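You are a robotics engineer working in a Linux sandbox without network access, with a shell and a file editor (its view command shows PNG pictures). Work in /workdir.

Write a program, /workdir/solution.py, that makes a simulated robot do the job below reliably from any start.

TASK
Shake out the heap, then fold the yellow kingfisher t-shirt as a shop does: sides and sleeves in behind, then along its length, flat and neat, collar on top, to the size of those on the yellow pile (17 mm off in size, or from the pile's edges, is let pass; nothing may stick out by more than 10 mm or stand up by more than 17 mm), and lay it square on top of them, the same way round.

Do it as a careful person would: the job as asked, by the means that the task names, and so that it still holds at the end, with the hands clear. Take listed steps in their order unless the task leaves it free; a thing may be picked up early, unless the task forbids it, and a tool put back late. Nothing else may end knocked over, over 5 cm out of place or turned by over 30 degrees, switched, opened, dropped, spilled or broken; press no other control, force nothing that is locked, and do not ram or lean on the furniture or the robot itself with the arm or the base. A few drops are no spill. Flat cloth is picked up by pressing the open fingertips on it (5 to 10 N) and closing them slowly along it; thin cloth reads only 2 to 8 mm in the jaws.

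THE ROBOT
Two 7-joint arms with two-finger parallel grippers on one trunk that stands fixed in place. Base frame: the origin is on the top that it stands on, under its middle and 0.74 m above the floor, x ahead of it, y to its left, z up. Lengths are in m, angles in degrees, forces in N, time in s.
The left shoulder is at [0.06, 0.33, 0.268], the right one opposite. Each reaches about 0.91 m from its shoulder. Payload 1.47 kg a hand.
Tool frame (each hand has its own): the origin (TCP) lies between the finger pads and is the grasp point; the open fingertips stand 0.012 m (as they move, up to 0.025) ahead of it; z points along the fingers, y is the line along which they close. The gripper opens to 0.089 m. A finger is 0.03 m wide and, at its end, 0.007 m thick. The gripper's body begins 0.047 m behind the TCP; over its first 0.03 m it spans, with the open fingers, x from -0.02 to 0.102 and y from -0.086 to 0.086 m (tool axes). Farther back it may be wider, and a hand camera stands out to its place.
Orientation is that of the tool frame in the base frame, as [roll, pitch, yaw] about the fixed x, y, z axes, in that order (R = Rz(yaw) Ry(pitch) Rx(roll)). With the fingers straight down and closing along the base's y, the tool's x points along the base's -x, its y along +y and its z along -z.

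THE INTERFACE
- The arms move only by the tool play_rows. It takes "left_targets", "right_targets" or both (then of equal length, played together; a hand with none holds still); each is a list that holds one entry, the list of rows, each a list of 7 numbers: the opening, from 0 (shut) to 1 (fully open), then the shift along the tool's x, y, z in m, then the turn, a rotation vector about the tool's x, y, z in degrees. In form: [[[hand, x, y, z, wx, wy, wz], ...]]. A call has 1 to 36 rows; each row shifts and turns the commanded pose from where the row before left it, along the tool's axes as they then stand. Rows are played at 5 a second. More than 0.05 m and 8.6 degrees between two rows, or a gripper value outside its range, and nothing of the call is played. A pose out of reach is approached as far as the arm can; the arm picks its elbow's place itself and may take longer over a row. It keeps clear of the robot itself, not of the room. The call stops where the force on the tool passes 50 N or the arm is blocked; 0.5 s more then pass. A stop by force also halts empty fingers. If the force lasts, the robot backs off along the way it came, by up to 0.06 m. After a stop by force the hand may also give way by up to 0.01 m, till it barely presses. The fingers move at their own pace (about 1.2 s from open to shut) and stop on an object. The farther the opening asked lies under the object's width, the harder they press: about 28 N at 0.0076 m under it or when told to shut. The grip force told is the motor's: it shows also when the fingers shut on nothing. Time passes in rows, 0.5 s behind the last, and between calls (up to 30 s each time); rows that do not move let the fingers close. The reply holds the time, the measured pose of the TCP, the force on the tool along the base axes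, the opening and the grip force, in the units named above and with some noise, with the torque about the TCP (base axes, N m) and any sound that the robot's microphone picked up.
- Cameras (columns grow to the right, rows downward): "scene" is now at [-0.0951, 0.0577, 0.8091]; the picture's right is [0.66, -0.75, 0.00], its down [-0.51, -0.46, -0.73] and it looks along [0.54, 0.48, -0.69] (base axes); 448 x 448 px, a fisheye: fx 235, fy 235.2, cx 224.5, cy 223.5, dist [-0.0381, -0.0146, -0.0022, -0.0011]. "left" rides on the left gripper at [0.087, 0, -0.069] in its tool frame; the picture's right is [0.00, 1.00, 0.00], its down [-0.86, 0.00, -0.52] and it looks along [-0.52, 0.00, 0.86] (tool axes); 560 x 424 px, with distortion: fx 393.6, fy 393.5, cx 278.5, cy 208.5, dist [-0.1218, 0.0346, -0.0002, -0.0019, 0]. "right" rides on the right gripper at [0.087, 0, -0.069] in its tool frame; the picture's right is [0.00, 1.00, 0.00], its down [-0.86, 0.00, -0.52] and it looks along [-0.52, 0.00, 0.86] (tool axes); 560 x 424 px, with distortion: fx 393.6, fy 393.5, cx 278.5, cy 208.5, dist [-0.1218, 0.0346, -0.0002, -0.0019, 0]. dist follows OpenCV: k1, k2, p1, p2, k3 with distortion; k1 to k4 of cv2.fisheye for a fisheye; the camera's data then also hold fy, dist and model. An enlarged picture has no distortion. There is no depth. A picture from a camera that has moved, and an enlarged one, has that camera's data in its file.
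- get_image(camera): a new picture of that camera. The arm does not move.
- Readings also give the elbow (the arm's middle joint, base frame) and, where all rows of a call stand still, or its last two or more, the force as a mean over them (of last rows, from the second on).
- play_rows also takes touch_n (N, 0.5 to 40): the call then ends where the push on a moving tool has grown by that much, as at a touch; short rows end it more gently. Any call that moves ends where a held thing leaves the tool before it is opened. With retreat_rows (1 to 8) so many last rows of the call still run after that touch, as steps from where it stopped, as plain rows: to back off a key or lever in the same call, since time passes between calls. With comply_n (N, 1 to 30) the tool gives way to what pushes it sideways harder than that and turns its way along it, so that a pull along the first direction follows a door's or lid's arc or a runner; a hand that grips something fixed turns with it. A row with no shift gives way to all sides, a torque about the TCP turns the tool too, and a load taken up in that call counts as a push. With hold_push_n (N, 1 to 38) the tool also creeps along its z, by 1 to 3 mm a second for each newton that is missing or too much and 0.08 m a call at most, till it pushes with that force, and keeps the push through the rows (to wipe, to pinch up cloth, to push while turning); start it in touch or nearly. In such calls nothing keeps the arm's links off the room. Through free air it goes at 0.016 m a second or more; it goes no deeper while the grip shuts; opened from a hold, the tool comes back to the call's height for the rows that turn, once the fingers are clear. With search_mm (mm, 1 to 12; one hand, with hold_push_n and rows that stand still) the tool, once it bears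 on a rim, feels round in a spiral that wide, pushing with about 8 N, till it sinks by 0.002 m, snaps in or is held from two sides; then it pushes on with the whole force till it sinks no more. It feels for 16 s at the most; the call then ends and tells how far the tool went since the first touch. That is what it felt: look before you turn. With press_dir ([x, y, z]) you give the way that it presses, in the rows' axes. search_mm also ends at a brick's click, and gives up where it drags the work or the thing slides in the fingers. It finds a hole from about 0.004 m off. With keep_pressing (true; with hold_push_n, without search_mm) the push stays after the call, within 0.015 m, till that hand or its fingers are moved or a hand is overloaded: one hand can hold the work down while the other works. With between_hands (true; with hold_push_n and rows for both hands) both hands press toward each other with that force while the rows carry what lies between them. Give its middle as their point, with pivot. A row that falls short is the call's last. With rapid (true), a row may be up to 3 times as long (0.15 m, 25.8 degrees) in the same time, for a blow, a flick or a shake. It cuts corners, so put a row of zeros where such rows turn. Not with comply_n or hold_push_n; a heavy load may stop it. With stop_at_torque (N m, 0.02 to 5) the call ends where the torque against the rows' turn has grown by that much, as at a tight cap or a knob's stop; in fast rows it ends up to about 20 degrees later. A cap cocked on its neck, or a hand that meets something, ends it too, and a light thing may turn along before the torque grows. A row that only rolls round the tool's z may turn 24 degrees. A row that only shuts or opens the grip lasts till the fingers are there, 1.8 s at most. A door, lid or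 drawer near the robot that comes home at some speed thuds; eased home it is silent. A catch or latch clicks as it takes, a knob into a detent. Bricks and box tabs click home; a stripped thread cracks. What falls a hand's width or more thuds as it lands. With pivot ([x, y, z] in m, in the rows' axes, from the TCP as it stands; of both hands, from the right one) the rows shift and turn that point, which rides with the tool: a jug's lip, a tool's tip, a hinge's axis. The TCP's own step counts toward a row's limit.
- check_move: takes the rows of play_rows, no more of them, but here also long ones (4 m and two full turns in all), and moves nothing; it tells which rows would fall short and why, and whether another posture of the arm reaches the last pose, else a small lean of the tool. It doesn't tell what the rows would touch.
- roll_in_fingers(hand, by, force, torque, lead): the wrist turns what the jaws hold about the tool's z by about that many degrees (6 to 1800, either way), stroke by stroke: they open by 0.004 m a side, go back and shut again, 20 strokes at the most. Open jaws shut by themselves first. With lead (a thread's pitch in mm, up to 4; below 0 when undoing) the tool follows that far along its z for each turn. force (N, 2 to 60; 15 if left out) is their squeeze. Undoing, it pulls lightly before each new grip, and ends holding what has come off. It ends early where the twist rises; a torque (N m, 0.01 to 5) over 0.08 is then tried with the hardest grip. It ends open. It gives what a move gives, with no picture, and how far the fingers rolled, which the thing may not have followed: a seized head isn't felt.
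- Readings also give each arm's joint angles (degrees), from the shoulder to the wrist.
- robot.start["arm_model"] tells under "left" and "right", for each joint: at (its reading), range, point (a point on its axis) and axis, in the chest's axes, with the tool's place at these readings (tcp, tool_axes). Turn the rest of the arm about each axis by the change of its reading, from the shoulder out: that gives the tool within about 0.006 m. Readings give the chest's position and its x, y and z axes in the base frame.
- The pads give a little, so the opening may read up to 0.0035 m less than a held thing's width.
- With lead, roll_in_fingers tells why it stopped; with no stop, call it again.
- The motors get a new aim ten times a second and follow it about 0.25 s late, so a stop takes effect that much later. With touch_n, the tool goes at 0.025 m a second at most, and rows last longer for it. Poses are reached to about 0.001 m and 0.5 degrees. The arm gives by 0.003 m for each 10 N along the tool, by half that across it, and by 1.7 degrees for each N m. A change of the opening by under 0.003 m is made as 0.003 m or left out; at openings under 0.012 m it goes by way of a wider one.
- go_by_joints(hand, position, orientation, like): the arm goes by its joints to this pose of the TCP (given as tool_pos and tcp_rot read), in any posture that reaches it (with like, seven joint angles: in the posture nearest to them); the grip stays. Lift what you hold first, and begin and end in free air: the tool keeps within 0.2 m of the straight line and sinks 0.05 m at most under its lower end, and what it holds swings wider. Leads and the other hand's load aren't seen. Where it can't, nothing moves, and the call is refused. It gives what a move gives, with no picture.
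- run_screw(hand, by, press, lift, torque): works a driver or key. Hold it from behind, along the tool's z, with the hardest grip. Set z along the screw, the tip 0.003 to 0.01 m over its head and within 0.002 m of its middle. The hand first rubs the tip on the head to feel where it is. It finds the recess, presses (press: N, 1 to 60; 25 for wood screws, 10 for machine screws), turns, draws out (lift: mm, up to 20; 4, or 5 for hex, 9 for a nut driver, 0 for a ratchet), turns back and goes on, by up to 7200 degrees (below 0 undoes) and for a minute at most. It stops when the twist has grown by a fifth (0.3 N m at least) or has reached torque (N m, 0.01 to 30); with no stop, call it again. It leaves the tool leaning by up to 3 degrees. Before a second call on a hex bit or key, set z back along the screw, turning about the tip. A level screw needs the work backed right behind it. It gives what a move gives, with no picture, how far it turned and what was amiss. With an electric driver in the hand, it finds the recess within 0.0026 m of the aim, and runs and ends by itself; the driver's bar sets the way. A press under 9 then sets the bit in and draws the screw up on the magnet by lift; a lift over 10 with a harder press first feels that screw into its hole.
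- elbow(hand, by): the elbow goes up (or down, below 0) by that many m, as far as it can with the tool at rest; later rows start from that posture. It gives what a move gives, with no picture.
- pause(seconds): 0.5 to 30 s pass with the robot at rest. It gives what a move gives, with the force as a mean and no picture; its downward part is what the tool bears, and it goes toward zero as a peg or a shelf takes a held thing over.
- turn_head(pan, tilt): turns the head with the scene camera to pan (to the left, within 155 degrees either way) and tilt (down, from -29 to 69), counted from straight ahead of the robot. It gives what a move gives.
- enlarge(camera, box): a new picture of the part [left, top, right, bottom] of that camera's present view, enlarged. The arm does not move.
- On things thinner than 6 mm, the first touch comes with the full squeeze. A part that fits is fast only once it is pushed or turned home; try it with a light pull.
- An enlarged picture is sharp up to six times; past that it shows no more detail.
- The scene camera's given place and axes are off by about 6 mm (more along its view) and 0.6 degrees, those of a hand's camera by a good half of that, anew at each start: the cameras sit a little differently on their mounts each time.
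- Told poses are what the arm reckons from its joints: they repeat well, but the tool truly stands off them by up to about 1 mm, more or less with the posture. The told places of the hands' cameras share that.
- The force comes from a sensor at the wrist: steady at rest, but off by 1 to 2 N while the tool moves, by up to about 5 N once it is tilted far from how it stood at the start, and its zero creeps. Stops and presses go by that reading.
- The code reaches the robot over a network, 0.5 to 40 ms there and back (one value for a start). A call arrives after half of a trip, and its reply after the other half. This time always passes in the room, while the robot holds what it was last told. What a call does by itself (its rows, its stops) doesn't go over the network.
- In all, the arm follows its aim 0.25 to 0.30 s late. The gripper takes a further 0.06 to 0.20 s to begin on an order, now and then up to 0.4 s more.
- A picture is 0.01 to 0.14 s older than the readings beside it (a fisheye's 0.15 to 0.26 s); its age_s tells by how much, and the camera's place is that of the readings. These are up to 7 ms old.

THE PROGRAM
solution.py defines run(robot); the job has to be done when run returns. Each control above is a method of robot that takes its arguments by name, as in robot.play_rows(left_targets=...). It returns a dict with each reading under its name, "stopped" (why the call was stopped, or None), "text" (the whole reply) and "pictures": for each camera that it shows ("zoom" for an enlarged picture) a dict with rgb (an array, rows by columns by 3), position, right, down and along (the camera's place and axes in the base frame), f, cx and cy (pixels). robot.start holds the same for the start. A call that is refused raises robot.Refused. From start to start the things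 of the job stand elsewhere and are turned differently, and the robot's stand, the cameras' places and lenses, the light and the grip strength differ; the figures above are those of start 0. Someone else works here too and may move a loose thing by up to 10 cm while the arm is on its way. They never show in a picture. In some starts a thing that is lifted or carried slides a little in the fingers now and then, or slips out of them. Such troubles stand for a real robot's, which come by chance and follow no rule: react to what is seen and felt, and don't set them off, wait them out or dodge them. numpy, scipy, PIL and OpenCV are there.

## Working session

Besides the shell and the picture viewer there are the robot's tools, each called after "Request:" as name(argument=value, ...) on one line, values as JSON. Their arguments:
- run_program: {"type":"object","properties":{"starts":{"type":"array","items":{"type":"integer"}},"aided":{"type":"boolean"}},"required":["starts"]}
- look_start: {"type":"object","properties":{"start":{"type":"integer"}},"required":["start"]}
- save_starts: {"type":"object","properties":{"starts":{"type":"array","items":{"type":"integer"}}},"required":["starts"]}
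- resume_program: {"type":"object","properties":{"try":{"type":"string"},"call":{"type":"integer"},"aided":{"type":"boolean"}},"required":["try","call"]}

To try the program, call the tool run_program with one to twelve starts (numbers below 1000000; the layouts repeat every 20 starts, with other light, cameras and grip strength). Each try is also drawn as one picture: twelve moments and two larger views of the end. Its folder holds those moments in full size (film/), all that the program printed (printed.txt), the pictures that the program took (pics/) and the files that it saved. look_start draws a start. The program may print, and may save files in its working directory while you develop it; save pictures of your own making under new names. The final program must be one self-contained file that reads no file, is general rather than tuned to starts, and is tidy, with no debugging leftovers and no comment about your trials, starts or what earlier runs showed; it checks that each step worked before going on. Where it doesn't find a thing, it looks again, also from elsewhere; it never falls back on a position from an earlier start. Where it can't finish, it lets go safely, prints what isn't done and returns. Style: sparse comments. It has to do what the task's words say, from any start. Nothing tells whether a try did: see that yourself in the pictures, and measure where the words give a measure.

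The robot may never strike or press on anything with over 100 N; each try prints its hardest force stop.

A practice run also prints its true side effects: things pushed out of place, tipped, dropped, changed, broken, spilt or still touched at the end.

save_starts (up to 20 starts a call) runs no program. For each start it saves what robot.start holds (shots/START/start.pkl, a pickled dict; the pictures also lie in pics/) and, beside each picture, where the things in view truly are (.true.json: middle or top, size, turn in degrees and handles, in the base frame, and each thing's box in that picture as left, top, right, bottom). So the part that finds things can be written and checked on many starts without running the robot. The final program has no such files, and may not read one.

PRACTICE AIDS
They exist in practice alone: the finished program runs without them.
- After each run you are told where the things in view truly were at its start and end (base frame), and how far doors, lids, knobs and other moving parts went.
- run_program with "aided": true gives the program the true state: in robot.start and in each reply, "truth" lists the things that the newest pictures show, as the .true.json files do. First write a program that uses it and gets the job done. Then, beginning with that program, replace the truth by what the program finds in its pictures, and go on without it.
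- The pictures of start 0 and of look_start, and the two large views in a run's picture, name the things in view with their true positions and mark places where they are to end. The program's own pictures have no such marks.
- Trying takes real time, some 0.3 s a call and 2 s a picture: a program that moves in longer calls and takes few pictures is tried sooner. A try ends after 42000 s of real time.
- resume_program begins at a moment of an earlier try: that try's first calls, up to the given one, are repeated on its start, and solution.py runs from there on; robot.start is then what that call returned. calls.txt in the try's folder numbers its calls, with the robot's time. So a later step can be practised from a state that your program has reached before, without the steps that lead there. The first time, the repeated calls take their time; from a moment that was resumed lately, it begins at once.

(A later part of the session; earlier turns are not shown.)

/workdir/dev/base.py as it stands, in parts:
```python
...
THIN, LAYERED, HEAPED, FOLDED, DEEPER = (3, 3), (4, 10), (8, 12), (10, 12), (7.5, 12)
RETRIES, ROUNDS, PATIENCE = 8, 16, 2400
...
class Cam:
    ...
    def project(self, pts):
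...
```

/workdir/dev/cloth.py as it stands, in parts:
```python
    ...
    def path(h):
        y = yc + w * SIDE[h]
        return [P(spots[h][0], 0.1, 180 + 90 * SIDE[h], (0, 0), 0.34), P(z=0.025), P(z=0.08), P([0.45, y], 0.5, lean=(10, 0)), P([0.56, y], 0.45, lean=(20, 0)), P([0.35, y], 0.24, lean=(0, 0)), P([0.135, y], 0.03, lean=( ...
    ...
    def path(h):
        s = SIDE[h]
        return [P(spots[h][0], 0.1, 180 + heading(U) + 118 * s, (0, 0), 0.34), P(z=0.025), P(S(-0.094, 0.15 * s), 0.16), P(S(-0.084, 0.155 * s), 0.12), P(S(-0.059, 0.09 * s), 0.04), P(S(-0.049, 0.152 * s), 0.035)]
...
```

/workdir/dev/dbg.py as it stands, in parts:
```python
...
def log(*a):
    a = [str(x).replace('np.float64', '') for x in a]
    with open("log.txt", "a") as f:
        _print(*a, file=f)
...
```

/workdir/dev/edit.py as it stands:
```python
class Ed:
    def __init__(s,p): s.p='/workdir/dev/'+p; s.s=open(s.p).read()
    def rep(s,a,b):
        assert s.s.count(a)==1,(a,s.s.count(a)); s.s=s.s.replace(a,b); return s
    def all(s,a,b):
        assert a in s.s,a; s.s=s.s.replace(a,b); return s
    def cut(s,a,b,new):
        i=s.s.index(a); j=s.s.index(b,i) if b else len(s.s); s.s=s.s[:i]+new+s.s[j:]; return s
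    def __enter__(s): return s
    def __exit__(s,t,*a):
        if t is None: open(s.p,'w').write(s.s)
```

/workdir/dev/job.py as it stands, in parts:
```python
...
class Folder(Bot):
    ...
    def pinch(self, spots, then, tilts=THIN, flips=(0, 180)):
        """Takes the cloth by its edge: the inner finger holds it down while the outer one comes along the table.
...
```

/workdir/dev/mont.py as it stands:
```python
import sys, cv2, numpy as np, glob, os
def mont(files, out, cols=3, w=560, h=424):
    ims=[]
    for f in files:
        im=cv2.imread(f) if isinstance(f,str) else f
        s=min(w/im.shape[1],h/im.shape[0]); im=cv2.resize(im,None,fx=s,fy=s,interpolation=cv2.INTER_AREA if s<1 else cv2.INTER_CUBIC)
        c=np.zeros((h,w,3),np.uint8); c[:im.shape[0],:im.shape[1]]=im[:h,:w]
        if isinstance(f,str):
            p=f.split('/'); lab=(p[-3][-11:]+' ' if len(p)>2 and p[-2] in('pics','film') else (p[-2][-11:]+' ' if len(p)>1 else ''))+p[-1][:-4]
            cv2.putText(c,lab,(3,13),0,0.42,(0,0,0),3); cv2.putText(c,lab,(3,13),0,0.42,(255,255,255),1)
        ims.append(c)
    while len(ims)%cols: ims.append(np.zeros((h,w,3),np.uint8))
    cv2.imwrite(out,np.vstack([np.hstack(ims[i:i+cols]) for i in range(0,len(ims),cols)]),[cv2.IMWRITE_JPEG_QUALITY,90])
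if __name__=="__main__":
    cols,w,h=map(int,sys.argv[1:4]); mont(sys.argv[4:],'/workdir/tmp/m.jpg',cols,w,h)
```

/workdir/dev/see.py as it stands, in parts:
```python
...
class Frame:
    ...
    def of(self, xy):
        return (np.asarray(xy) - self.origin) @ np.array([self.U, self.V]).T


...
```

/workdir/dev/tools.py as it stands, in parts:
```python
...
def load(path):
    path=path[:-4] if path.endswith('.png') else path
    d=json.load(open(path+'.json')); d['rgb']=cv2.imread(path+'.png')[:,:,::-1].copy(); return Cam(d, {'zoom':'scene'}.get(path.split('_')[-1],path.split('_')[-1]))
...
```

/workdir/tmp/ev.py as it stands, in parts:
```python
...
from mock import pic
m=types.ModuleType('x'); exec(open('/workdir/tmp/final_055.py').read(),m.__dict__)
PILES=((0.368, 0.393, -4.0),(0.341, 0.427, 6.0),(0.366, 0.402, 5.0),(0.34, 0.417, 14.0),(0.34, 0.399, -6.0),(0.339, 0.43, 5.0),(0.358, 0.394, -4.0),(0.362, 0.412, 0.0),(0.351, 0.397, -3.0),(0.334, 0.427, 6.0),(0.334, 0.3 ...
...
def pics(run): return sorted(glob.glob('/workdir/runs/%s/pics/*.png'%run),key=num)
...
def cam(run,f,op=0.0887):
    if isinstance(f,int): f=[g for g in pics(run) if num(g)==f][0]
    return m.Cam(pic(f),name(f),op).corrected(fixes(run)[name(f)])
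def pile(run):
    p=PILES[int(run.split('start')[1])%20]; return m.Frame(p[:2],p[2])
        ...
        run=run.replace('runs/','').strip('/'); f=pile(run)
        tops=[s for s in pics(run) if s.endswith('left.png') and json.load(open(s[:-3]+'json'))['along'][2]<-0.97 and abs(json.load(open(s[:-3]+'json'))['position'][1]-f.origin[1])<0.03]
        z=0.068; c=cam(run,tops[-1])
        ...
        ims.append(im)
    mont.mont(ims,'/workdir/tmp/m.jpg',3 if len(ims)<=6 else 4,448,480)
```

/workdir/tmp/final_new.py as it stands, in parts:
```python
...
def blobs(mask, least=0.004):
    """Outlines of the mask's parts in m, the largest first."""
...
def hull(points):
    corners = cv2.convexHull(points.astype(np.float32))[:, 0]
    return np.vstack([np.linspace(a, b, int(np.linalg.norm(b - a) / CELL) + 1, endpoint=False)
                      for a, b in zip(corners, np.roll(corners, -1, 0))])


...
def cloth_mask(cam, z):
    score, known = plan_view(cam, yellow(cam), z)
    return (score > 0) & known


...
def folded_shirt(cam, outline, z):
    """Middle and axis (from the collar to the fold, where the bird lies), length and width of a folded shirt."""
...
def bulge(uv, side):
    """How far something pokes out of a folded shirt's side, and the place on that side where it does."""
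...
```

View /workdir/runs/056_start833/film.png

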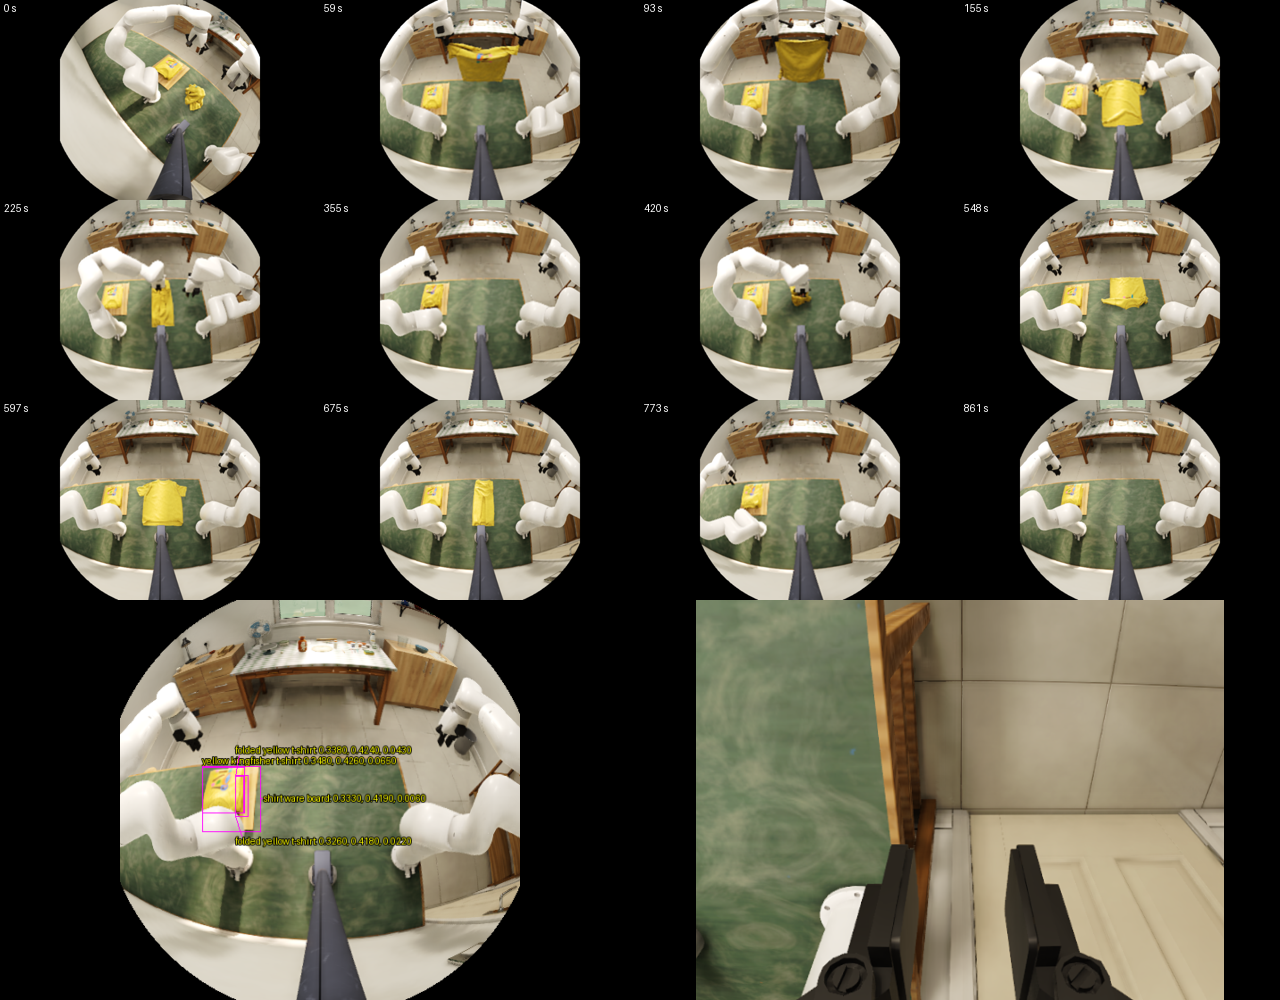

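```bash
cd /workdir && cat > tmp/t70.py <<'EOF'
import sys; sys.path.insert(0,'/workdir/tmp')
from ev import *
ims=[]
for arg in sys.argv[1:]:
    run=arg.replace('runs/','').strip('/').split('@')[0]; f=pile(run)
    if not pics(run): continue
    J={s:json.load(open(s[:-3]+'json')) for s in pics(run) if s.endswith('left.png')}
    tops=[s for s in J if J[s]['along'][2]<-0.97 and abs(J[s]['position'][1]-f.origin[1])<0.03]
    c=cam(run,tops[int(arg.split('@')[1])] if '@' in arg else tops[-1]); z=0.066
    o=[o for o in m.blobs(m.cloth_mask(c,z),0.01) if np.linalg.norm(o.mean(0)-f.origin)<0.1][0]
    g,L,W=m.folded_shirt(c,m.hull(o),z); uv=f.of(o)
    print(arg,'over',np.round(1000*(np.r_[uv.max(0),-uv.min(0)]-np.array([.2215,.181]*2)/2)),'L %.0f W %.0f ang %.1f'%(1000*L,1000*W,g.angle-f.angle),'ptp',np.round(1000*np.ptp(g.of(o),axis=0)),'bulge',[round(1000*m.bulge(g.of(o),s)[0],1) for s in (1,-1)])
    u,v=np.meshgrid(np.arange(0.15,-0.15,-0.001),np.arange(0.14,-0.14,-0.001),indexing='ij')
    pts=np.dstack([f.origin+u[...,None]*f.U+v[...,None]*f.V,np.full(u.shape,z)])
    im=np.ascontiguousarray(cv2.remap(c.rgb,c.project(pts).astype(np.float32),None,cv2.INTER_LINEAR)[:,:,::-1]); cv2.putText(im,arg[-14:],(4,18),0,0.6,(0,0,0),2); ims.append(im)
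mont.mont(ims,'/workdir/tmp/m.jpg',6,250,268)
EOF
python3 tmp/t70.py runs/048_* runs/049_* runs/055_* runs/056_start833@0 runs/056_start833 runs/054_start723 runs/051_start723 2>&1 | sed 's/np.float64//g'; grep -h "^over" runs/048_*/log.txt
```

```text
runs/048_start622 over [10.  6.  6.  3.] L 228 W 187 ang 4.7 ptp [228. 192.] bulge [(3.7), (0.9)]
runs/048_start625 over [10.  8.  6.  3.] L 229 W 186 ang 4.3 ptp [229. 191.] bulge [(2.7), (2.5)]
runs/048_start626 over [-1.  1. 10.  7.] L 226 W 184 ang 3.3 ptp [226. 186.] bulge [(1.1), (2.2)]
runs/048_start628 over [ 4. -1.  0.  6.] L 226 W 182 ang -0.1 ptp [226. 186.] bulge [(2.7), (0.9)]
runs/048_start632 over [11. 19.  6. -2.] L 227 W 190 ang 5.7 ptp [227. 198.] bulge [(2.9), (1.2)]
runs/048_start634 over [ 5.  6. 15.  5.] L 233 W 188 ang 3.8 ptp [234. 192.] bulge [(2.5), (0.8)]
runs/048_start637 over [ 5. 11.  6.  5.] L 227 W 190 ang 4.1 ptp [227. 194.] bulge [(0.7), (1.1)]
runs/048_start639 over [5. 7. 1. 5.] L 228 W 189 ang -0.2 ptp [228. 193.] bulge [(3.6), (3.9)]
runs/049_start720 over [3. 7. 6. 7.] L 231 W 189 ang -3.7 ptp [231. 192.] bulge [(2.2), (2.0)]
runs/049_start721 over [ 1.  6.  5. 14.] L 227 W 193 ang -2.8 ptp [227. 198.] bulge [(2.4), (0.7)]
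runs/049_start723 over [-2. -1. 12. 12.] L 228 W 183 ang 0.7 ptp [230. 192.] bulge [(1.2), (1.5)]
runs/049_start724 over [5. 9. 5. 2.] L 230 W 190 ang -0.3 ptp [232. 191.] bulge [(0.9), (1.4)]
runs/049_start727 over [ 4. 10.  4.  8.] L 227 W 193 ang -1.7 ptp [227. 200.] bulge [(2.2), (4.0)]
runs/049_start734 over [ 1. -2.  9.  6.] L 231 W 180 ang -1.6 ptp [231. 182.] bulge [(1.7), (1.0)]
runs/055_start829 over [ 7.  7.  9. -2.] L 238 W 182 ang 0.9 ptp [239. 185.] bulge [(2.1), (1.1)]
runs/055_start830 over [5. 2. 0. 2.] L 227 W 181 ang -1.3 ptp [228. 183.] bulge [(1.0), (0.8)]
runs/055_start831 over [3. 9. 7. 3.] L 231 W 189 ang 0.4 ptp [232. 193.] bulge [(1.9), (2.1)]
runs/055_start833 over [ 4. 21. -1. -0.] L 211 W 193 ang 0.7 ptp [226. 201.] bulge [(1.1), (2.0)]
runs/055_start835 over [10.  1. -1.  3.] L 230 W 181 ang 2.5 ptp [231. 181.] bulge [(1.2), (1.1)]
runs/055_start836 over [-3.  5.  7. -3.] L 225 W 180 ang 1.4 ptp [225. 182.] bulge [(1.3), (0.9)]
runs/056_start833@0 over [13.  3.  1. 15.] L 224 W 188 ang -7.5 ptp [227. 191.] bulge [(1.3), (4.4)]
runs/056_start833 over [ 5.  4.  7. -1.] L 225 W 181 ang -2.9 ptp [231. 184.] bulge [(1.2), (2.2)]
runs/054_start723 over [1. 5. 1. 4.] L 217 W 187 ang 2.6 ptp [218. 189.] bulge [(1.6), (1.0)]
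runs/051_start723 over [ 2. -1. 11. 19.] L 227 W 188 ang -5.5 ptp [228. 193.] bulge [(1.3), (2.2)]
over [0.01   0.0072 0.0051 0.0024] 0.030859217426381605
over [0.0096 0.0113 0.007  0.001 ] 0.030439365503766358
over [0.0008 0.0014 0.0069 0.0039] 0.03320616434917926
over [0.0056 0.0017 0.0011 0.0051] 0.030070281124497993
over [ 0.011   0.0203  0.0065 -0.0029] 0.029429516428864586
over [0.0058 0.0078 0.0137 0.0026] 0.03165617384240455
over [0.0059 0.0131 0.008  0.0054] 0.03406087153538252
over [0.0065 0.0085 0.0026 0.004 ] 0.03161288758515358
```

View /workdir/tmp/m.jpg

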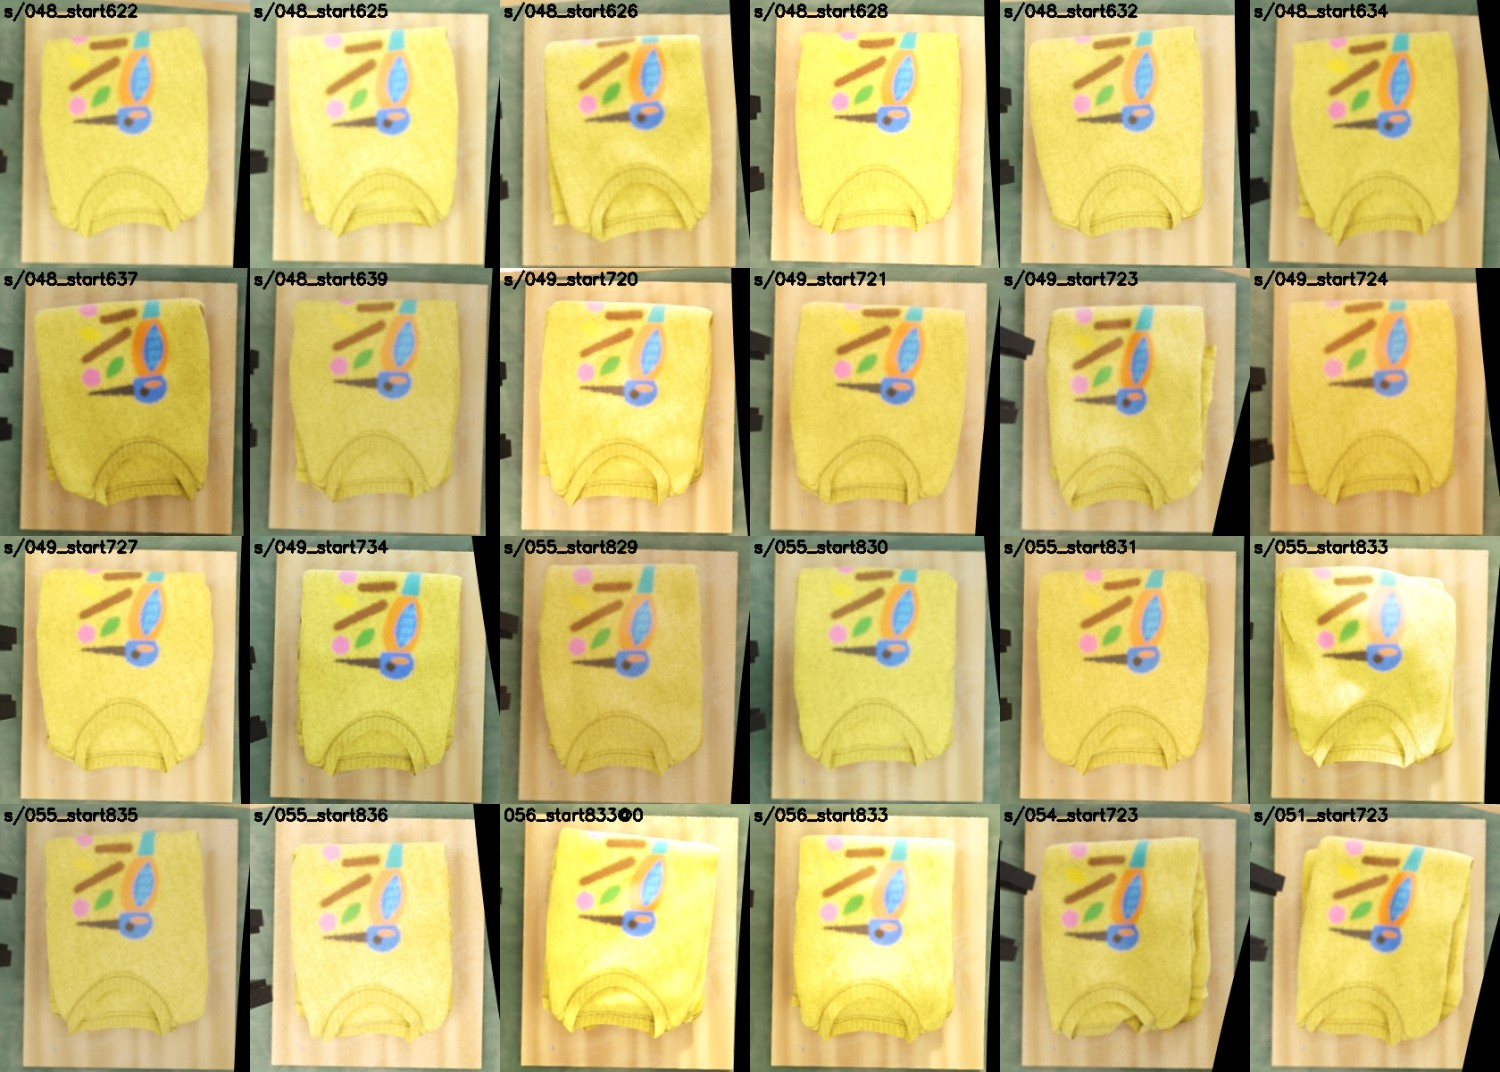

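```bash
cd /workdir && python3 dev/strip.py && sed -n 1,50p solution.py && sed -n 150,290p solution.py
```

```text
1285 lines; longest 141
"""Folds the heaped yellow t-shirt and lays it on the yellow pile.

The shirt is shaken out by its cuffs, hung by its hem and laid face down. Its sides are folded in to the
pile's width, its shoulders are folded back onto the hem, and both hands carry it to the pile.
"""
import collections
import contextlib
import copy
import itertools
import math
import numpy as np
import cv2
from scipy import ndimage
from scipy.optimize import least_squares
from scipy.spatial import cKDTree
from scipy.spatial.transform import Rotation as Rot

HANDS = ("left", "right")
SIDE = {"left": 1, "right": -1}
OTHER = {"left": "right", "right": "left"}
SHOULDER = {"left": np.array([0.06, 0.33]), "right": np.array([0.06, -0.33])}
WALL_X = -0.115
TIP = 0.025
FULL = 0.0887
EYE = np.array([0.087, 0, -0.069])
EYE_AXES = np.array([[0, 1, 0], [-0.856, 0, -0.517], [-0.517, 0, 0.856]])
DOWN = np.diag([-1.0, 1.0, -1.0])
UP, YAW = np.eye(7)[2:4]

HEM_HALF = 0.158
JAW = 0.03
MIDDLE_Y = -0.012
CUFF_SLACK, HEM_SLACK = 0.004, -0.002
NARROWER = np.array([0.006, 0.011])
SKEW, SLEW = 18, 1.8
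THIN, LAYERED, HEAPED, FOLDED, DEEPER = (3, 3), (4, 10), (8, 12), (10, 12), (7.5, 12)
RETRIES, ROUNDS, PATIENCE = 8, 16, 2400
BOARD_RIM = 0.052
LOOKOUTS = [(0.35, 0.41), (0.35, 0.65), (0.38, -0.2), (0.36, 0.1)]
# Ways to lay the hanging shirt down: x (y for ASIDE), z and lean of the hands.
OUTWARD = [(0.26, 0.47, -20), (0.25, 0.38, -20), (0.38, 0.26, -10), (0.53, 0.19, 0), (0.49, 0.12, 0), (0.45, 0.04, 0)]
INWARD = [(0.58, 0.42, 10), (0.58, 0.3, 10), (0.4, 0.2, -10), (0.23, 0.2, -28), (0.25, 0.04, -25)]
ASIDE = [(-0.13, 0.46, 40), (-0.125, 0.33, 28), (-0.06, 0.2, 15), (0.04, 0.09, 5), (0.118, 0.042, 0)]
SLEEVE_PATS = [(0.099, 0.022), (0.134, 0.022), (0.169, 0.022), (0.119, 0.067), (0.154, 0.067), (0.189, 0.067),
               (0.139, 0.112), (0.174, 0.112)]


class Upset(Exception):
    """A step did not go as it should have."""

        K = np.array([[self.f[0], 0, self.c[0]], [0, self.f[1], self.c[1]], [0, 0, 1]])
        if self.model == "fisheye":
            n = cv2.fisheye.undistortPoints(px, K, self.dist[:4])
        else:
            n = cv2.undistortPointsIter(px, K, self.dist, None, None, (3, 20, 1e-9))
        d = np.c_[n.reshape(-1, 2), np.ones(len(px))] @ self.R
        return d / np.linalg.norm(d, axis=1, keepdims=True)

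    def on_plane(self, px, z=0.0):
        d = self.rays(px)
        return self.pos + d * ((z - self.pos[2]) / d[:, 2])[:, None]


CELL = 0.001
CORNER = np.array([0.0, -0.5])
CELLS = (700, 1200)
GRID = np.stack(np.indices(CELLS), -1) * CELL + CORNER


def plan_view(cam, image, z=0.0):
    """The image as it would look from straight above if all lay at height z, and where it is known."""
    coarse = np.stack(np.indices((CELLS[0] // 10 + 1, CELLS[1] // 10 + 1)), -1) * 10 * CELL + CORNER
    uv = cam.project(np.dstack([coarse, np.full(coarse.shape[:2], z)])).astype(np.float32)
    at = (np.indices(CELLS) / 10).astype(np.float32)
    uv = np.dstack([ndimage.map_coordinates(uv[..., k], at, order=1) for k in (0, 1)])
    flat, known = (cv2.remap(a.astype(np.float32), uv, None, cv2.INTER_LINEAR) for a in (image, cam.clear))
    return flat, known > 0.99


def table_texture(cam):
    rgb, known = plan_view(cam, cam.rgb)
    soft = cv2.GaussianBlur(rgb, (0, 0), 2) + 4
    tint = soft / soft.sum(2, keepdims=True)
    near = known & (GRID[..., 0] < 0.5)
    yellow = yellowness(soft)
    plain = near & (yellow < np.median(yellow[near]))
    bare = known & (np.linalg.norm(tint - np.median(tint[plain], 0), axis=2) < 0.06)
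    grey = np.log(rgb.mean(2) + 8)
    detail = cv2.GaussianBlur(grey, (0, 0), 1.5) - cv2.GaussianBlur(grey, (0, 0), 7)
    return detail * bare, ndimage.minimum_filter(bare, 65)


def matches(a, b, half=24, reach=24):
    """Places where two cameras show the same patch of the table."""
    (da, good_a), (db, good_b) = a, b
    out = []
    for i in range(60, 540, 25):
        for j in range(60, CELLS[1] - 60, 25):
            if not (good_a[i, j] and good_b[i, j]):
                continue
            wide = half + reach
            score = cv2.matchTemplate(db[i - wide:i + wide + 1, j - wide:j + wide + 1],
                                      da[i - half:i + half + 1, j - half:j + half + 1], cv2.TM_CCOEFF_NORMED)
            k, m = np.unravel_index(np.argmax(score), score.shape)
            if score[k, m] < 0.6 or not (0 < k < 2 * reach and 0 < m < 2 * reach):
                continue
            fine = [0.5 * (s[0] - s[2]) / (s[0] - 2 * s[1] + s[2] - 1e-9) for s in (score[k - 1:k + 2, m], score[k, m - 1:m + 2])]
            out.append([GRID[i, j], GRID[i, j] + (np.array([k, m]) - reach + fine) * CELL])
    return np.array(out).reshape(-1, 2, 2)


def calibrate(cams):
    """Corrections of the camera mounts that make all views of the table agree."""
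    names = ("scene", *HANDS)
    textures = [table_texture(c) for c in cams]
    pairs = []
    for i, j in zip(*np.triu_indices(len(cams), 1)):
        found = matches(textures[i], textures[j]) if cams[j].name != "scene" else []
        if len(found):
            pairs.append([(cams[k], np.c_[found[:, n], np.zeros(len(found))] - cams[k].pos) for n, k in enumerate((i, j))])
    spread = np.outer([1, 0.6, 0.6], [0.006] * 3 + [0.01] * 3)

    def landing(cam, rays, fixes):
        true = cam.corrected(fixes[names.index(cam.name)])
        d = rays @ cam.R.T @ true.R
        return true.pos[:2] - d[:, :2] * (true.pos[2] / d[:, 2:])

    def misfit(x):
        fixes = x.reshape(3, 6) * spread
        return np.concatenate([x] + [(landing(*a, fixes) - landing(*b, fixes)).ravel() / 0.001 for a, b in pairs])

    x = least_squares(misfit, np.zeros(18), loss="soft_l1").x
    fit = least_squares(misfit, x, loss="cauchy")
    return dict(zip(names, fit.x.reshape(3, 6) * spread))


def yellowness(rgb):
    r, g, b = np.moveaxis(np.asarray(rgb, np.float32), -1, 0)
    return (np.minimum(r, g) - b) / (np.maximum(r, g) + 6)


def yellow(cam):
    """Above 0 where the picture shows the shirts' colour, in light, in shade or in glare."""
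    r, g, b = np.moveaxis(cv2.GaussianBlur(cam.rgb.astype(np.float32), (0, 0), 0.6), -1, 0)
    depth = g - b - 0.6 * np.abs(r - g)
    purity = depth / (g + 6)
    sure = (purity > 0.42) & (depth > 35)
    usual, tone = (np.percentile(depth[sure], 70), np.median(purity[sure])) if sure.sum() > 200 else (150, 0.55)
    lit = np.minimum(depth / usual - 0.5, np.maximum(purity - tone + 0.22, (g - 200) / 100))
    shaded = np.minimum(purity - np.clip(tone - 0.14, 0.36, 0.46), depth / usual - 0.35)
    glare = np.min([g - 230, g - b - 30, 0.35 * (g - b) - (r - g)], 0) / 100 - (cam.name != "scene")
    return np.max([lit, shaded, glare], 0)


def blue(cam, tail=False):
    """Where the picture shows the bird's blue, or just the teal of its tail."""
    r, g, b = np.moveaxis(cv2.GaussianBlur(cam.rgb.astype(np.float32), (0, 0), 1), -1, 0)
    if tail:
        return (r < 0.6 * g) & (b > 0.75 * g) & (b < 1.12 * g) & (g > 45)
    return (b > 1.3 * r) & (b > g) & (b > 60)


def share_of(mask, cam, points):
    inside = np.zeros(mask.shape, np.uint8)
    cv2.fillConvexPoly(inside, cv2.convexHull(cam.project(points).round().astype(np.int32)), 1)
    return mask[inside > 0].mean()


def print_share(cam, points, tail=False):
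    return share_of(blue(cam, tail), cam, points)


def cloth_share(cam, points):
    return share_of(yellowness(cv2.GaussianBlur(cam.rgb, (0, 0), 1.5)) > 0.4, cam, points)


def blobs(mask, least=0.004):
    """Outlines of the mask's parts in m, the largest first."""
    mask = cv2.morphologyEx(mask.astype(np.uint8), cv2.MORPH_OPEN, np.ones((3, 3), np.uint8))
    mask = cv2.morphologyEx(mask, cv2.MORPH_CLOSE, cv2.getStructuringElement(cv2.MORPH_ELLIPSE, (9, 9)))
    found = cv2.findContours(mask, cv2.RETR_EXTERNAL, cv2.CHAIN_APPROX_NONE)[0]
    found = sorted((c for c in found if cv2.contourArea(c) * CELL**2 > least), key=cv2.contourArea, reverse=True)
    return [c[:, 0, ::-1] * CELL + CORNER for c in found]


def cells(points):
    return tuple(np.round((points - CORNER) / CELL).astype(int).T)


def filled(outline, grow=0.0):
    mask = np.zeros(CELLS, np.uint8)
```

```bash
cd /workdir && sed -n '/^class Arm/,/^class Bot/p' solution.py && sed -n '/def hem_is_loose/,$p' solution.py
```

```text
class Arm:
    """Kinematics of one arm, for many postures at once."""

    # Balls that stand for the shoulder's side lobe, the upper arm, the forearm, the hand and its camera.
    RADII = np.array([.05, .04, .07, .07, .06, .06, .06, .055, .05, .05, .05, .05, .05, .05, .05, .045, .03, .025])
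    ELBOW, HAND = 5, 10

    def __init__(self, hand, model, chest):
        self.hand = hand
        self.at = np.array(model["at"], float)
        self.range = np.array(model["range"], float)
        self.point = np.array(model["point"], float) + chest
        self.axis = np.array(model["axis"], float)
        self.axis /= np.linalg.norm(self.axis, axis=1, keepdims=True)
        self.tcp = np.array(model["tcp"], float) + chest
        self.tool = np.array(model["tool_axes"], float).T

    def forward(self, q):
        n = len(q)
        turns = Rot.from_rotvec((np.radians(q - self.at)[..., None] * self.axis).reshape(-1, 3))
        turns = turns.as_matrix().reshape(n, 7, 3, 3)
        r, t = np.tile(np.eye(3), (n, 1, 1)), np.zeros((n, 3))
        points, axes = [], []
        for i in range(7):
            points.append(r @ self.point[i] + t)
            axes.append(r @ self.axis[i])
            r = r @ turns[:, i]
            t = points[-1] - r @ self.point[i]
        return r @ self.tcp + t, r @ self.tool, np.stack(points, 1), np.stack(axes, 1)

    def toward(self, q, pos, rot, steps, free=1.0):
        for _ in range(steps):
            p, r, points, axes = self.forward(q)
            err = np.c_[pos - p, Rot.from_matrix(rot @ r.transpose(0, 2, 1)).as_rotvec()]
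            jt = np.concatenate([np.cross(axes, p[:, None] - points), axes], 2) * np.reshape(free, (-1, 1))
            dq = (jt @ np.linalg.solve(jt.transpose(0, 2, 1) @ jt + 1e-5 * np.eye(6), err[..., None]))[..., 0]
            q = q + np.degrees(dq / np.maximum(1, np.abs(dq).max(1, keepdims=True) / 0.3))
        return q, np.linalg.norm(err[:, :3], axis=1) + 0.2 * np.linalg.norm(err[:, 3:], axis=1)

    def postures(self, pose, yaws, twists):
        s, az = SIDE[self.hand], heading(pose[:2] - SHOULDER[self.hand])
        q = np.array([[-s * az - t, -10, t, 125, 0, 60, s * (y - az - 180)] for y, t in zip(yaws, twists)])
        rot = np.array([frame(y, *pose[4:6]) for y in yaws])
        return self.toward(q, pose[:3], rot, 25, [1, 1, 0, 1, 1, 1, 1])[0]

    def balls(self, q):
        p, r, j, axes = self.forward(q)
        z = r[:, :, 2]
        upper = [j[:, 1] + t * (j[:, 3] - j[:, 1]) for t in (0, .33, .66, 1)]
        lobe = [c + .03 * axes[:, 1] for c in upper[:2]]
        fore = [j[:, 3] + t * (j[:, 5] - j[:, 3]) for t in (.25, .5, .75, 1)]
        hand = [p - d * z for d in (.27, .23, .19, .15, .11, .07, .02)]
        return np.stack(lobe + upper + fore + hand + [p + r @ [.087, 0, -.069]], 1)

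    def follow(self, q, rows, flips):
        """Least room (m) that each posture has left along the rows, and where its links pass."""
        room, track = np.full(len(q), 1.0), []
        spin = np.array([rz(-f) for f in flips])
        for row in rows:
            q, miss = self.toward(q, row[:3], frame(*row[3:6]) @ spin, 3)
            c = self.balls(q)
            joints = np.minimum(q - self.range[:, 0], self.range[:, 1] - q).min(1)
            base = (np.linalg.norm(c[..., :2] - SHOULDER[self.hand], axis=2) - self.RADII)[:, self.HAND:] - 0.07
            room = np.min([
                room, 0.1 - 10 * miss, 0.002 * (joints - 4), 0.003 * (q[:, 3] - 22), 0.003 * (np.abs(q[:, 5]) - 6),
                c[:, self.ELBOW, 0] - WALL_X, c[:, self.ELBOW, 2] - 0.3, c[:, -1, 2] - 0.02, base.min(1),
                (np.linalg.norm(c[..., :2], axis=2) - self.RADII).min(1) - 0.04], 0)
            track.append(c)
        return room, np.stack(track, 1)


def choose_postures(arms, rows, flips, shunned):
    """Start posture and half turn of the wrist for each hand that leave most room along the rows."""
    options = {}
    for h, path in rows.items():
        mid = heading(path[0][:2] - SHOULDER[h]) + 180
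        turns = sorted({nearest(path[0][3] + f, mid) - path[0][3] for f in flips})
        turn, twist = np.array([(f, t) for f in turns for t in (-50, -25, 0, 25, 50, 75)], float).T
        q = arms[h].postures(path[0], path[0][3] + turn, twist)
        room, track = arms[h].follow(q, path, turn)
        cost = 1e-4 * np.abs(twist - 10) + 3e-5 * np.abs(q[:, 6]) + sum(0.015 * (np.abs(twist - t[h]) < 13) for t in shunned)
        options[h] = (q, turn, room, track, cost)
    if len(rows) == 1:
        (h, (q, turn, room, _, cost)), = options.items()
        i = int(np.argmax(np.minimum(room, 0.04) - cost))
        return {h: (q[i], turn[i])}, room[i]
    a, b = options["left"], options["right"]
    gaps = np.array([np.linalg.norm(track[None, :, :, None] - b[3][:, :, None], axis=-1).min(1) for track in a[3]])
    gaps -= Arm.RADII[:, None] + Arm.RADII
    fore = slice(Arm.ELBOW, Arm.HAND)
    links = np.minimum(gaps[:, :, fore].min((2, 3)), gaps[..., fore].min((2, 3)))
    rooms = np.array(np.broadcast_arrays(a[2][:, None], b[2][None], gaps.min((2, 3))))
    score = np.minimum(rooms.min(0), 0.03) + 0.5 * (np.minimum(rooms, 0.04).sum(0) + np.minimum(links, 0.065)) - a[4][:, None] - b[4][None]
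    i, j = np.unravel_index(np.argmax(score), score.shape)
    return {"left": (a[0][i], a[1][i]), "right": (b[0][j], b[1][j])}, rooms[:, i, j].min()


def P(xy=(np.nan, np.nan), z=np.nan, yaw=np.nan, lean=(np.nan, np.nan), grip=np.nan):
    return np.array([xy[0], xy[1], z, yaw, lean[0], lean[1], grip], float)


class Bot:
    def hem_is_loose(self, h, line):
        """Whether cloth still lies where the hand has pinched, or hangs beside its outer finger."""
        cam, s = self.look(h), SIDE[h]
        under = [(*line.at(u, s * v), 0.003) for u in (-0.02, 0.01) for v in (0.05, 0.08)]
        beside = [self.pos(h) + self.rot(h) @ (x, -s * y, TIP) for x in (-0.02, 0.015) for y in (0.02, 0.035)]
        return cloth_share(cam, under) > 0.25 or cloth_share(cam, beside) > 0.15

    def stack(self):
        """Takes all layers beside the collar and lays the shirt on the pile."""
        self.find_pile()
        f, length = self.tuck_in()
        bite, tilts = (0.046, DEEPER) if self.missed else (0.036, FOLDED)
        hang = np.clip(self.lower_half, length - 0.023, length - 0.007) - bite
        half, top = self.pile.width / 2 - 0.023, self.pile.top + 0.007
        spots = {h: (f.at(length / 2 - hang, s * half), f.angle - SKEW * s, bite + 0.011) for h, s in SIDE.items()}

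        def lay(h, g, z, slopes, past=0.0):
            """The fold touches down a little past its place and is drawn back to it."""
            poses = [shoulder_pose(h, (*g.at(length / 2 + past, SIDE[h] * half), top + hang + 0.035), g.angle, 1, slopes)]
            for t in np.arange(13) / 12:
                back, up = np.abs(unit(90 - 90 * t)) ** 1.2
                tip = (*g.at(length / 2 + past * (1 - t) - hang * back, SIDE[h] * half), z + 0.007 + (hang - 0.012) * up)
                poses.append(shoulder_pose(h, tip, g.angle, 1 - t, slopes))
            return poses

        def onto_pile(twist):
            """Makes up for the shirt's slewing as it lands, which grows with the twist that it hangs in."""
            turn = np.clip(0.28 * twist, -5, 3)
            g = Frame(self.pile.frame.at(0, -0.0011 * turn), self.pile.frame.angle - SLEW - turn)
            return g, {"left": lay("left", g, top, (110, 0), 0.006),
                       "right": lay("right", g, top, (78, np.interp(g.angle, (-12, 7), (-8, -28))), 0.004)}

        def away(g):
            return {h: g.angle + 180 - SKEW * s for h, s in SIDE.items()}

        here = {h: lay(h, f, 0, (80, 0)) for h in HANDS}
        lift = {h: here[h][-2::-2] for h in HANDS}
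        pile, down = onto_pile(0)
        # The hands work so close together that both cameras have to face outward.
        turns = self.pinch(spots, {h: lift[h] + down[h][1::3] + drawn_off(down[h][-1], away(pile)[h])[4:] for h in HANDS}, tilts, (180,))
        self.carry({h: lift[h][:2] for h in HANDS}, turns)
        if any(self.hem_is_loose(h, Frame(f.at(length / 2 - hang, 0), f.angle)) for h in HANDS):
            self.missed += 1
            self.carry({h: here[h][-3:] for h in HANDS}, turns)
            self.release(away(f))
            raise (Hitch if self.missed < 3 else Upset)("the fingers did not catch the lower half")
        self.carry({h: lift[h][2:] for h in HANDS}, turns)
        sheet = [(*f.at(length / 2, v), z) for v in (-0.12, 0.12) for z in (0.07, 0.32)]
        cam = self.zoom(sheet + [(*f.at(-length / 2, v), 0) for v in (-0.13, 0.13)])
        hanging = blobs(self.loose_cloth(cam, 0.1))
        if not hanging or blobs(self.loose_cloth(cam, 0) & ~filled(hull(cam.on_plane(cam.project(sheet))[:, :2]), 0.01), 0.001):
            raise Upset("the fingers did not catch all layers")
        pile, down = onto_pile(math.degrees(edge_line(f.of(hanging[0])[:, ::-1], -1, -0.06, 0.06)[0]))
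        self.carry({h: down[h][:1] * 3 for h in HANDS}, turns, 0.03)
        if self.pile.has_moved(self.zoom([(*pile.at(u, v), z) for u in (-0.15, 0.15) for v in (-0.13, 0.13) for z in (0, 0.15)])):
            raise Hitch("the pile was moved")
        self.carry(down, turns, 0.03)
        self.stacked = True
        self.release(away(pile))

    def feel_top(self, gap):
        """Lowers the left hand onto the shirt on the pile; gives the height of its tips."""
        at, yaw, z = self.pile.frame.at(0.03, 0), self.pile.frame.angle + 180, self.pile.top + 0.026
        self.park(["right"])
        yaw += self.stage({"left": [tip_pose(at, z + up, yaw, gap=gap) for up in (0.12, 0.04)]})["left"]
        self.go({"left": tip_pose(at, z + 0.04, yaw, gap=gap)})
        rest = self.force("left")[2]
        while self.force("left")[2] < rest + 4 and z > self.pile.top + 0.006:
            z -= 0.002
            self.go({"left": tip_pose(at, z, yaw, gap=gap)})
        return z

    def smooth(self):
        """Pats the shirt flat on the pile, as deep as a first press shows that it gives."""
        pile = self.pile.frame
        self.go({"left": P(pile.at(0.03, 0.1), 0.25, lean=(0, 0)), "right": P((0.4, 0.05), 0.25, lean=(0, 0))})
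        z = self.feel_top(0.014)
        self.go({"left": self.aim["left"] + 0.055 * UP})
        rows = ((0.092, (0, 0.035, -0.035, 0.07, -0.07), 0), (0.055, (0.07, 0.025, -0.025, -0.07), 0),
                (0.018, (-0.07, -0.025, 0.025, 0.07), 0), (-0.02, (0.07, 0.025, -0.025, -0.07), -5),
                (-0.057, (-0.07, -0.035, 0.035, 0.07), -12), (-0.088, (0.07, 0.042, -0.042, -0.07), -15))
        for u, vs, lean in rows:
            places = {"left": [pile.at(u, v) for v in vs]}
            self.pat(places, {"left": pile.angle}, z + 0.002 - lean * 0.0002, z + 0.04, (lean, 0), staged=lean == 0)

    def faults(self):
        """What keeps the shirt from lying square on the pile, as seen from above."""
        f, length, width, top = self.pile
        cam = self.look_down(f.origin)
        self.park()
        found = [o for o in blobs(cloth_mask(cam, top + 0.02), 0.01) if np.linalg.norm(o.mean(0) - f.origin) < 0.1]
        if not found or blobs(self.loose_cloth(self.look("scene"), 0.005)):
            return ["the shirt does not lie on the pile"]
        uv = f.of(found[0])
        over = np.r_[uv.max(0), -uv.min(0)] - np.array([length, width] * 2) / 2
        return ["the shirt is not square with the pile's edges"] * int(np.abs(over).max() > 0.017)

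    def take_off(self):
        """Pinches a badly laid shirt up from the pile and heaps it before the trunk."""
        if not blobs(self.loose_cloth(self.look("scene"), 0.005), 0.02):
            self.feel_top(JAW)
            self.play({"left": [np.r_[self.aim["left"][:6], JAW / FULL * t] for t in np.r_[np.arange(7, 1, -1) / 8, 0, 0]]})
            if not self.holds("left"):
                raise Upset("it could not be taken off again")
            self.go({"left": [P(z=0.2), P(z=0.5), P((0.4, 0.05), 0.5), P((0.4, MIDDLE_Y), 0.35), P((0.33, MIDDLE_Y), 0.08)]}, 0.03)
        self.drop()
        self.stacked = False

    def fold_and_stack(self):
        """After a hitch that left the shirt as it was, that step is done again; after other upsets, all of them."""
        steps = [self.spread, self.press_sleeves, lambda: self.fold_side(-1), lambda: self.fold_side(1), self.fold_up, self.stack]
        step = upsets = 0
        while not self.stacked:
            try:
                steps[step]()
                step, self.shunned = step + 1, []
            except (Upset, self.robot.Refused) as why:
                upsets += 1
                if upsets > RETRIES or self.last["clock"] > PATIENCE:
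                    raise
                before = self.outline
                self.let_go()
                if not (isinstance(why, Hitch) and step and same_shape(before, self.survey())):
                    step = 0

    def attempt(self):
        self.fold_and_stack()
        self.smooth()
        return self.faults()


def run(robot):
    folder = Folder(robot)
    try:
        folder.tune_cameras()
        folder.find_pile()
        faults = folder.attempt()
        if faults:
            folder.take_off()
            faults = folder.attempt()
    except (Upset, robot.Refused) as why:
        folder.let_go()
        faults = [f"the shirt is not {'flat and square on' if folder.stacked else 'folded onto'} the pile: {why}"]
    for fault in faults:
        print("Not done:", fault)
```

```bash
cd /workdir && cat > tmp/e.py <<'EOF'
import sys; sys.path.insert(0,'/workdir/dev')
from edit import Ed
with Ed('base.py') as e:
    e.rep("THIN, LAYERED,","# Tilts of the fingers, open and shut, by what they pinch.\nTHIN, LAYERED,")
    e.rep("PATIENCE = ","PATIENCE_S = ")
with Ed('job.py') as e:
    e.rep("> PATIENCE:","> PATIENCE_S:")
with Ed('strip.py') as e:
    e.rep("both hands carry it to the pile.\n","both hands carry it to the pile.\nIf it does not lie square there, it is taken off and done once more.\n")
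EOF
python3 tmp/e.py && python3 dev/strip.py && cp solution.py tmp/final_057.py && cp dev/job.py tmp/job_057.py && python3 -c "import solution"; rm -rf __pycache__
```

```text
1287 lines; longest 141
```

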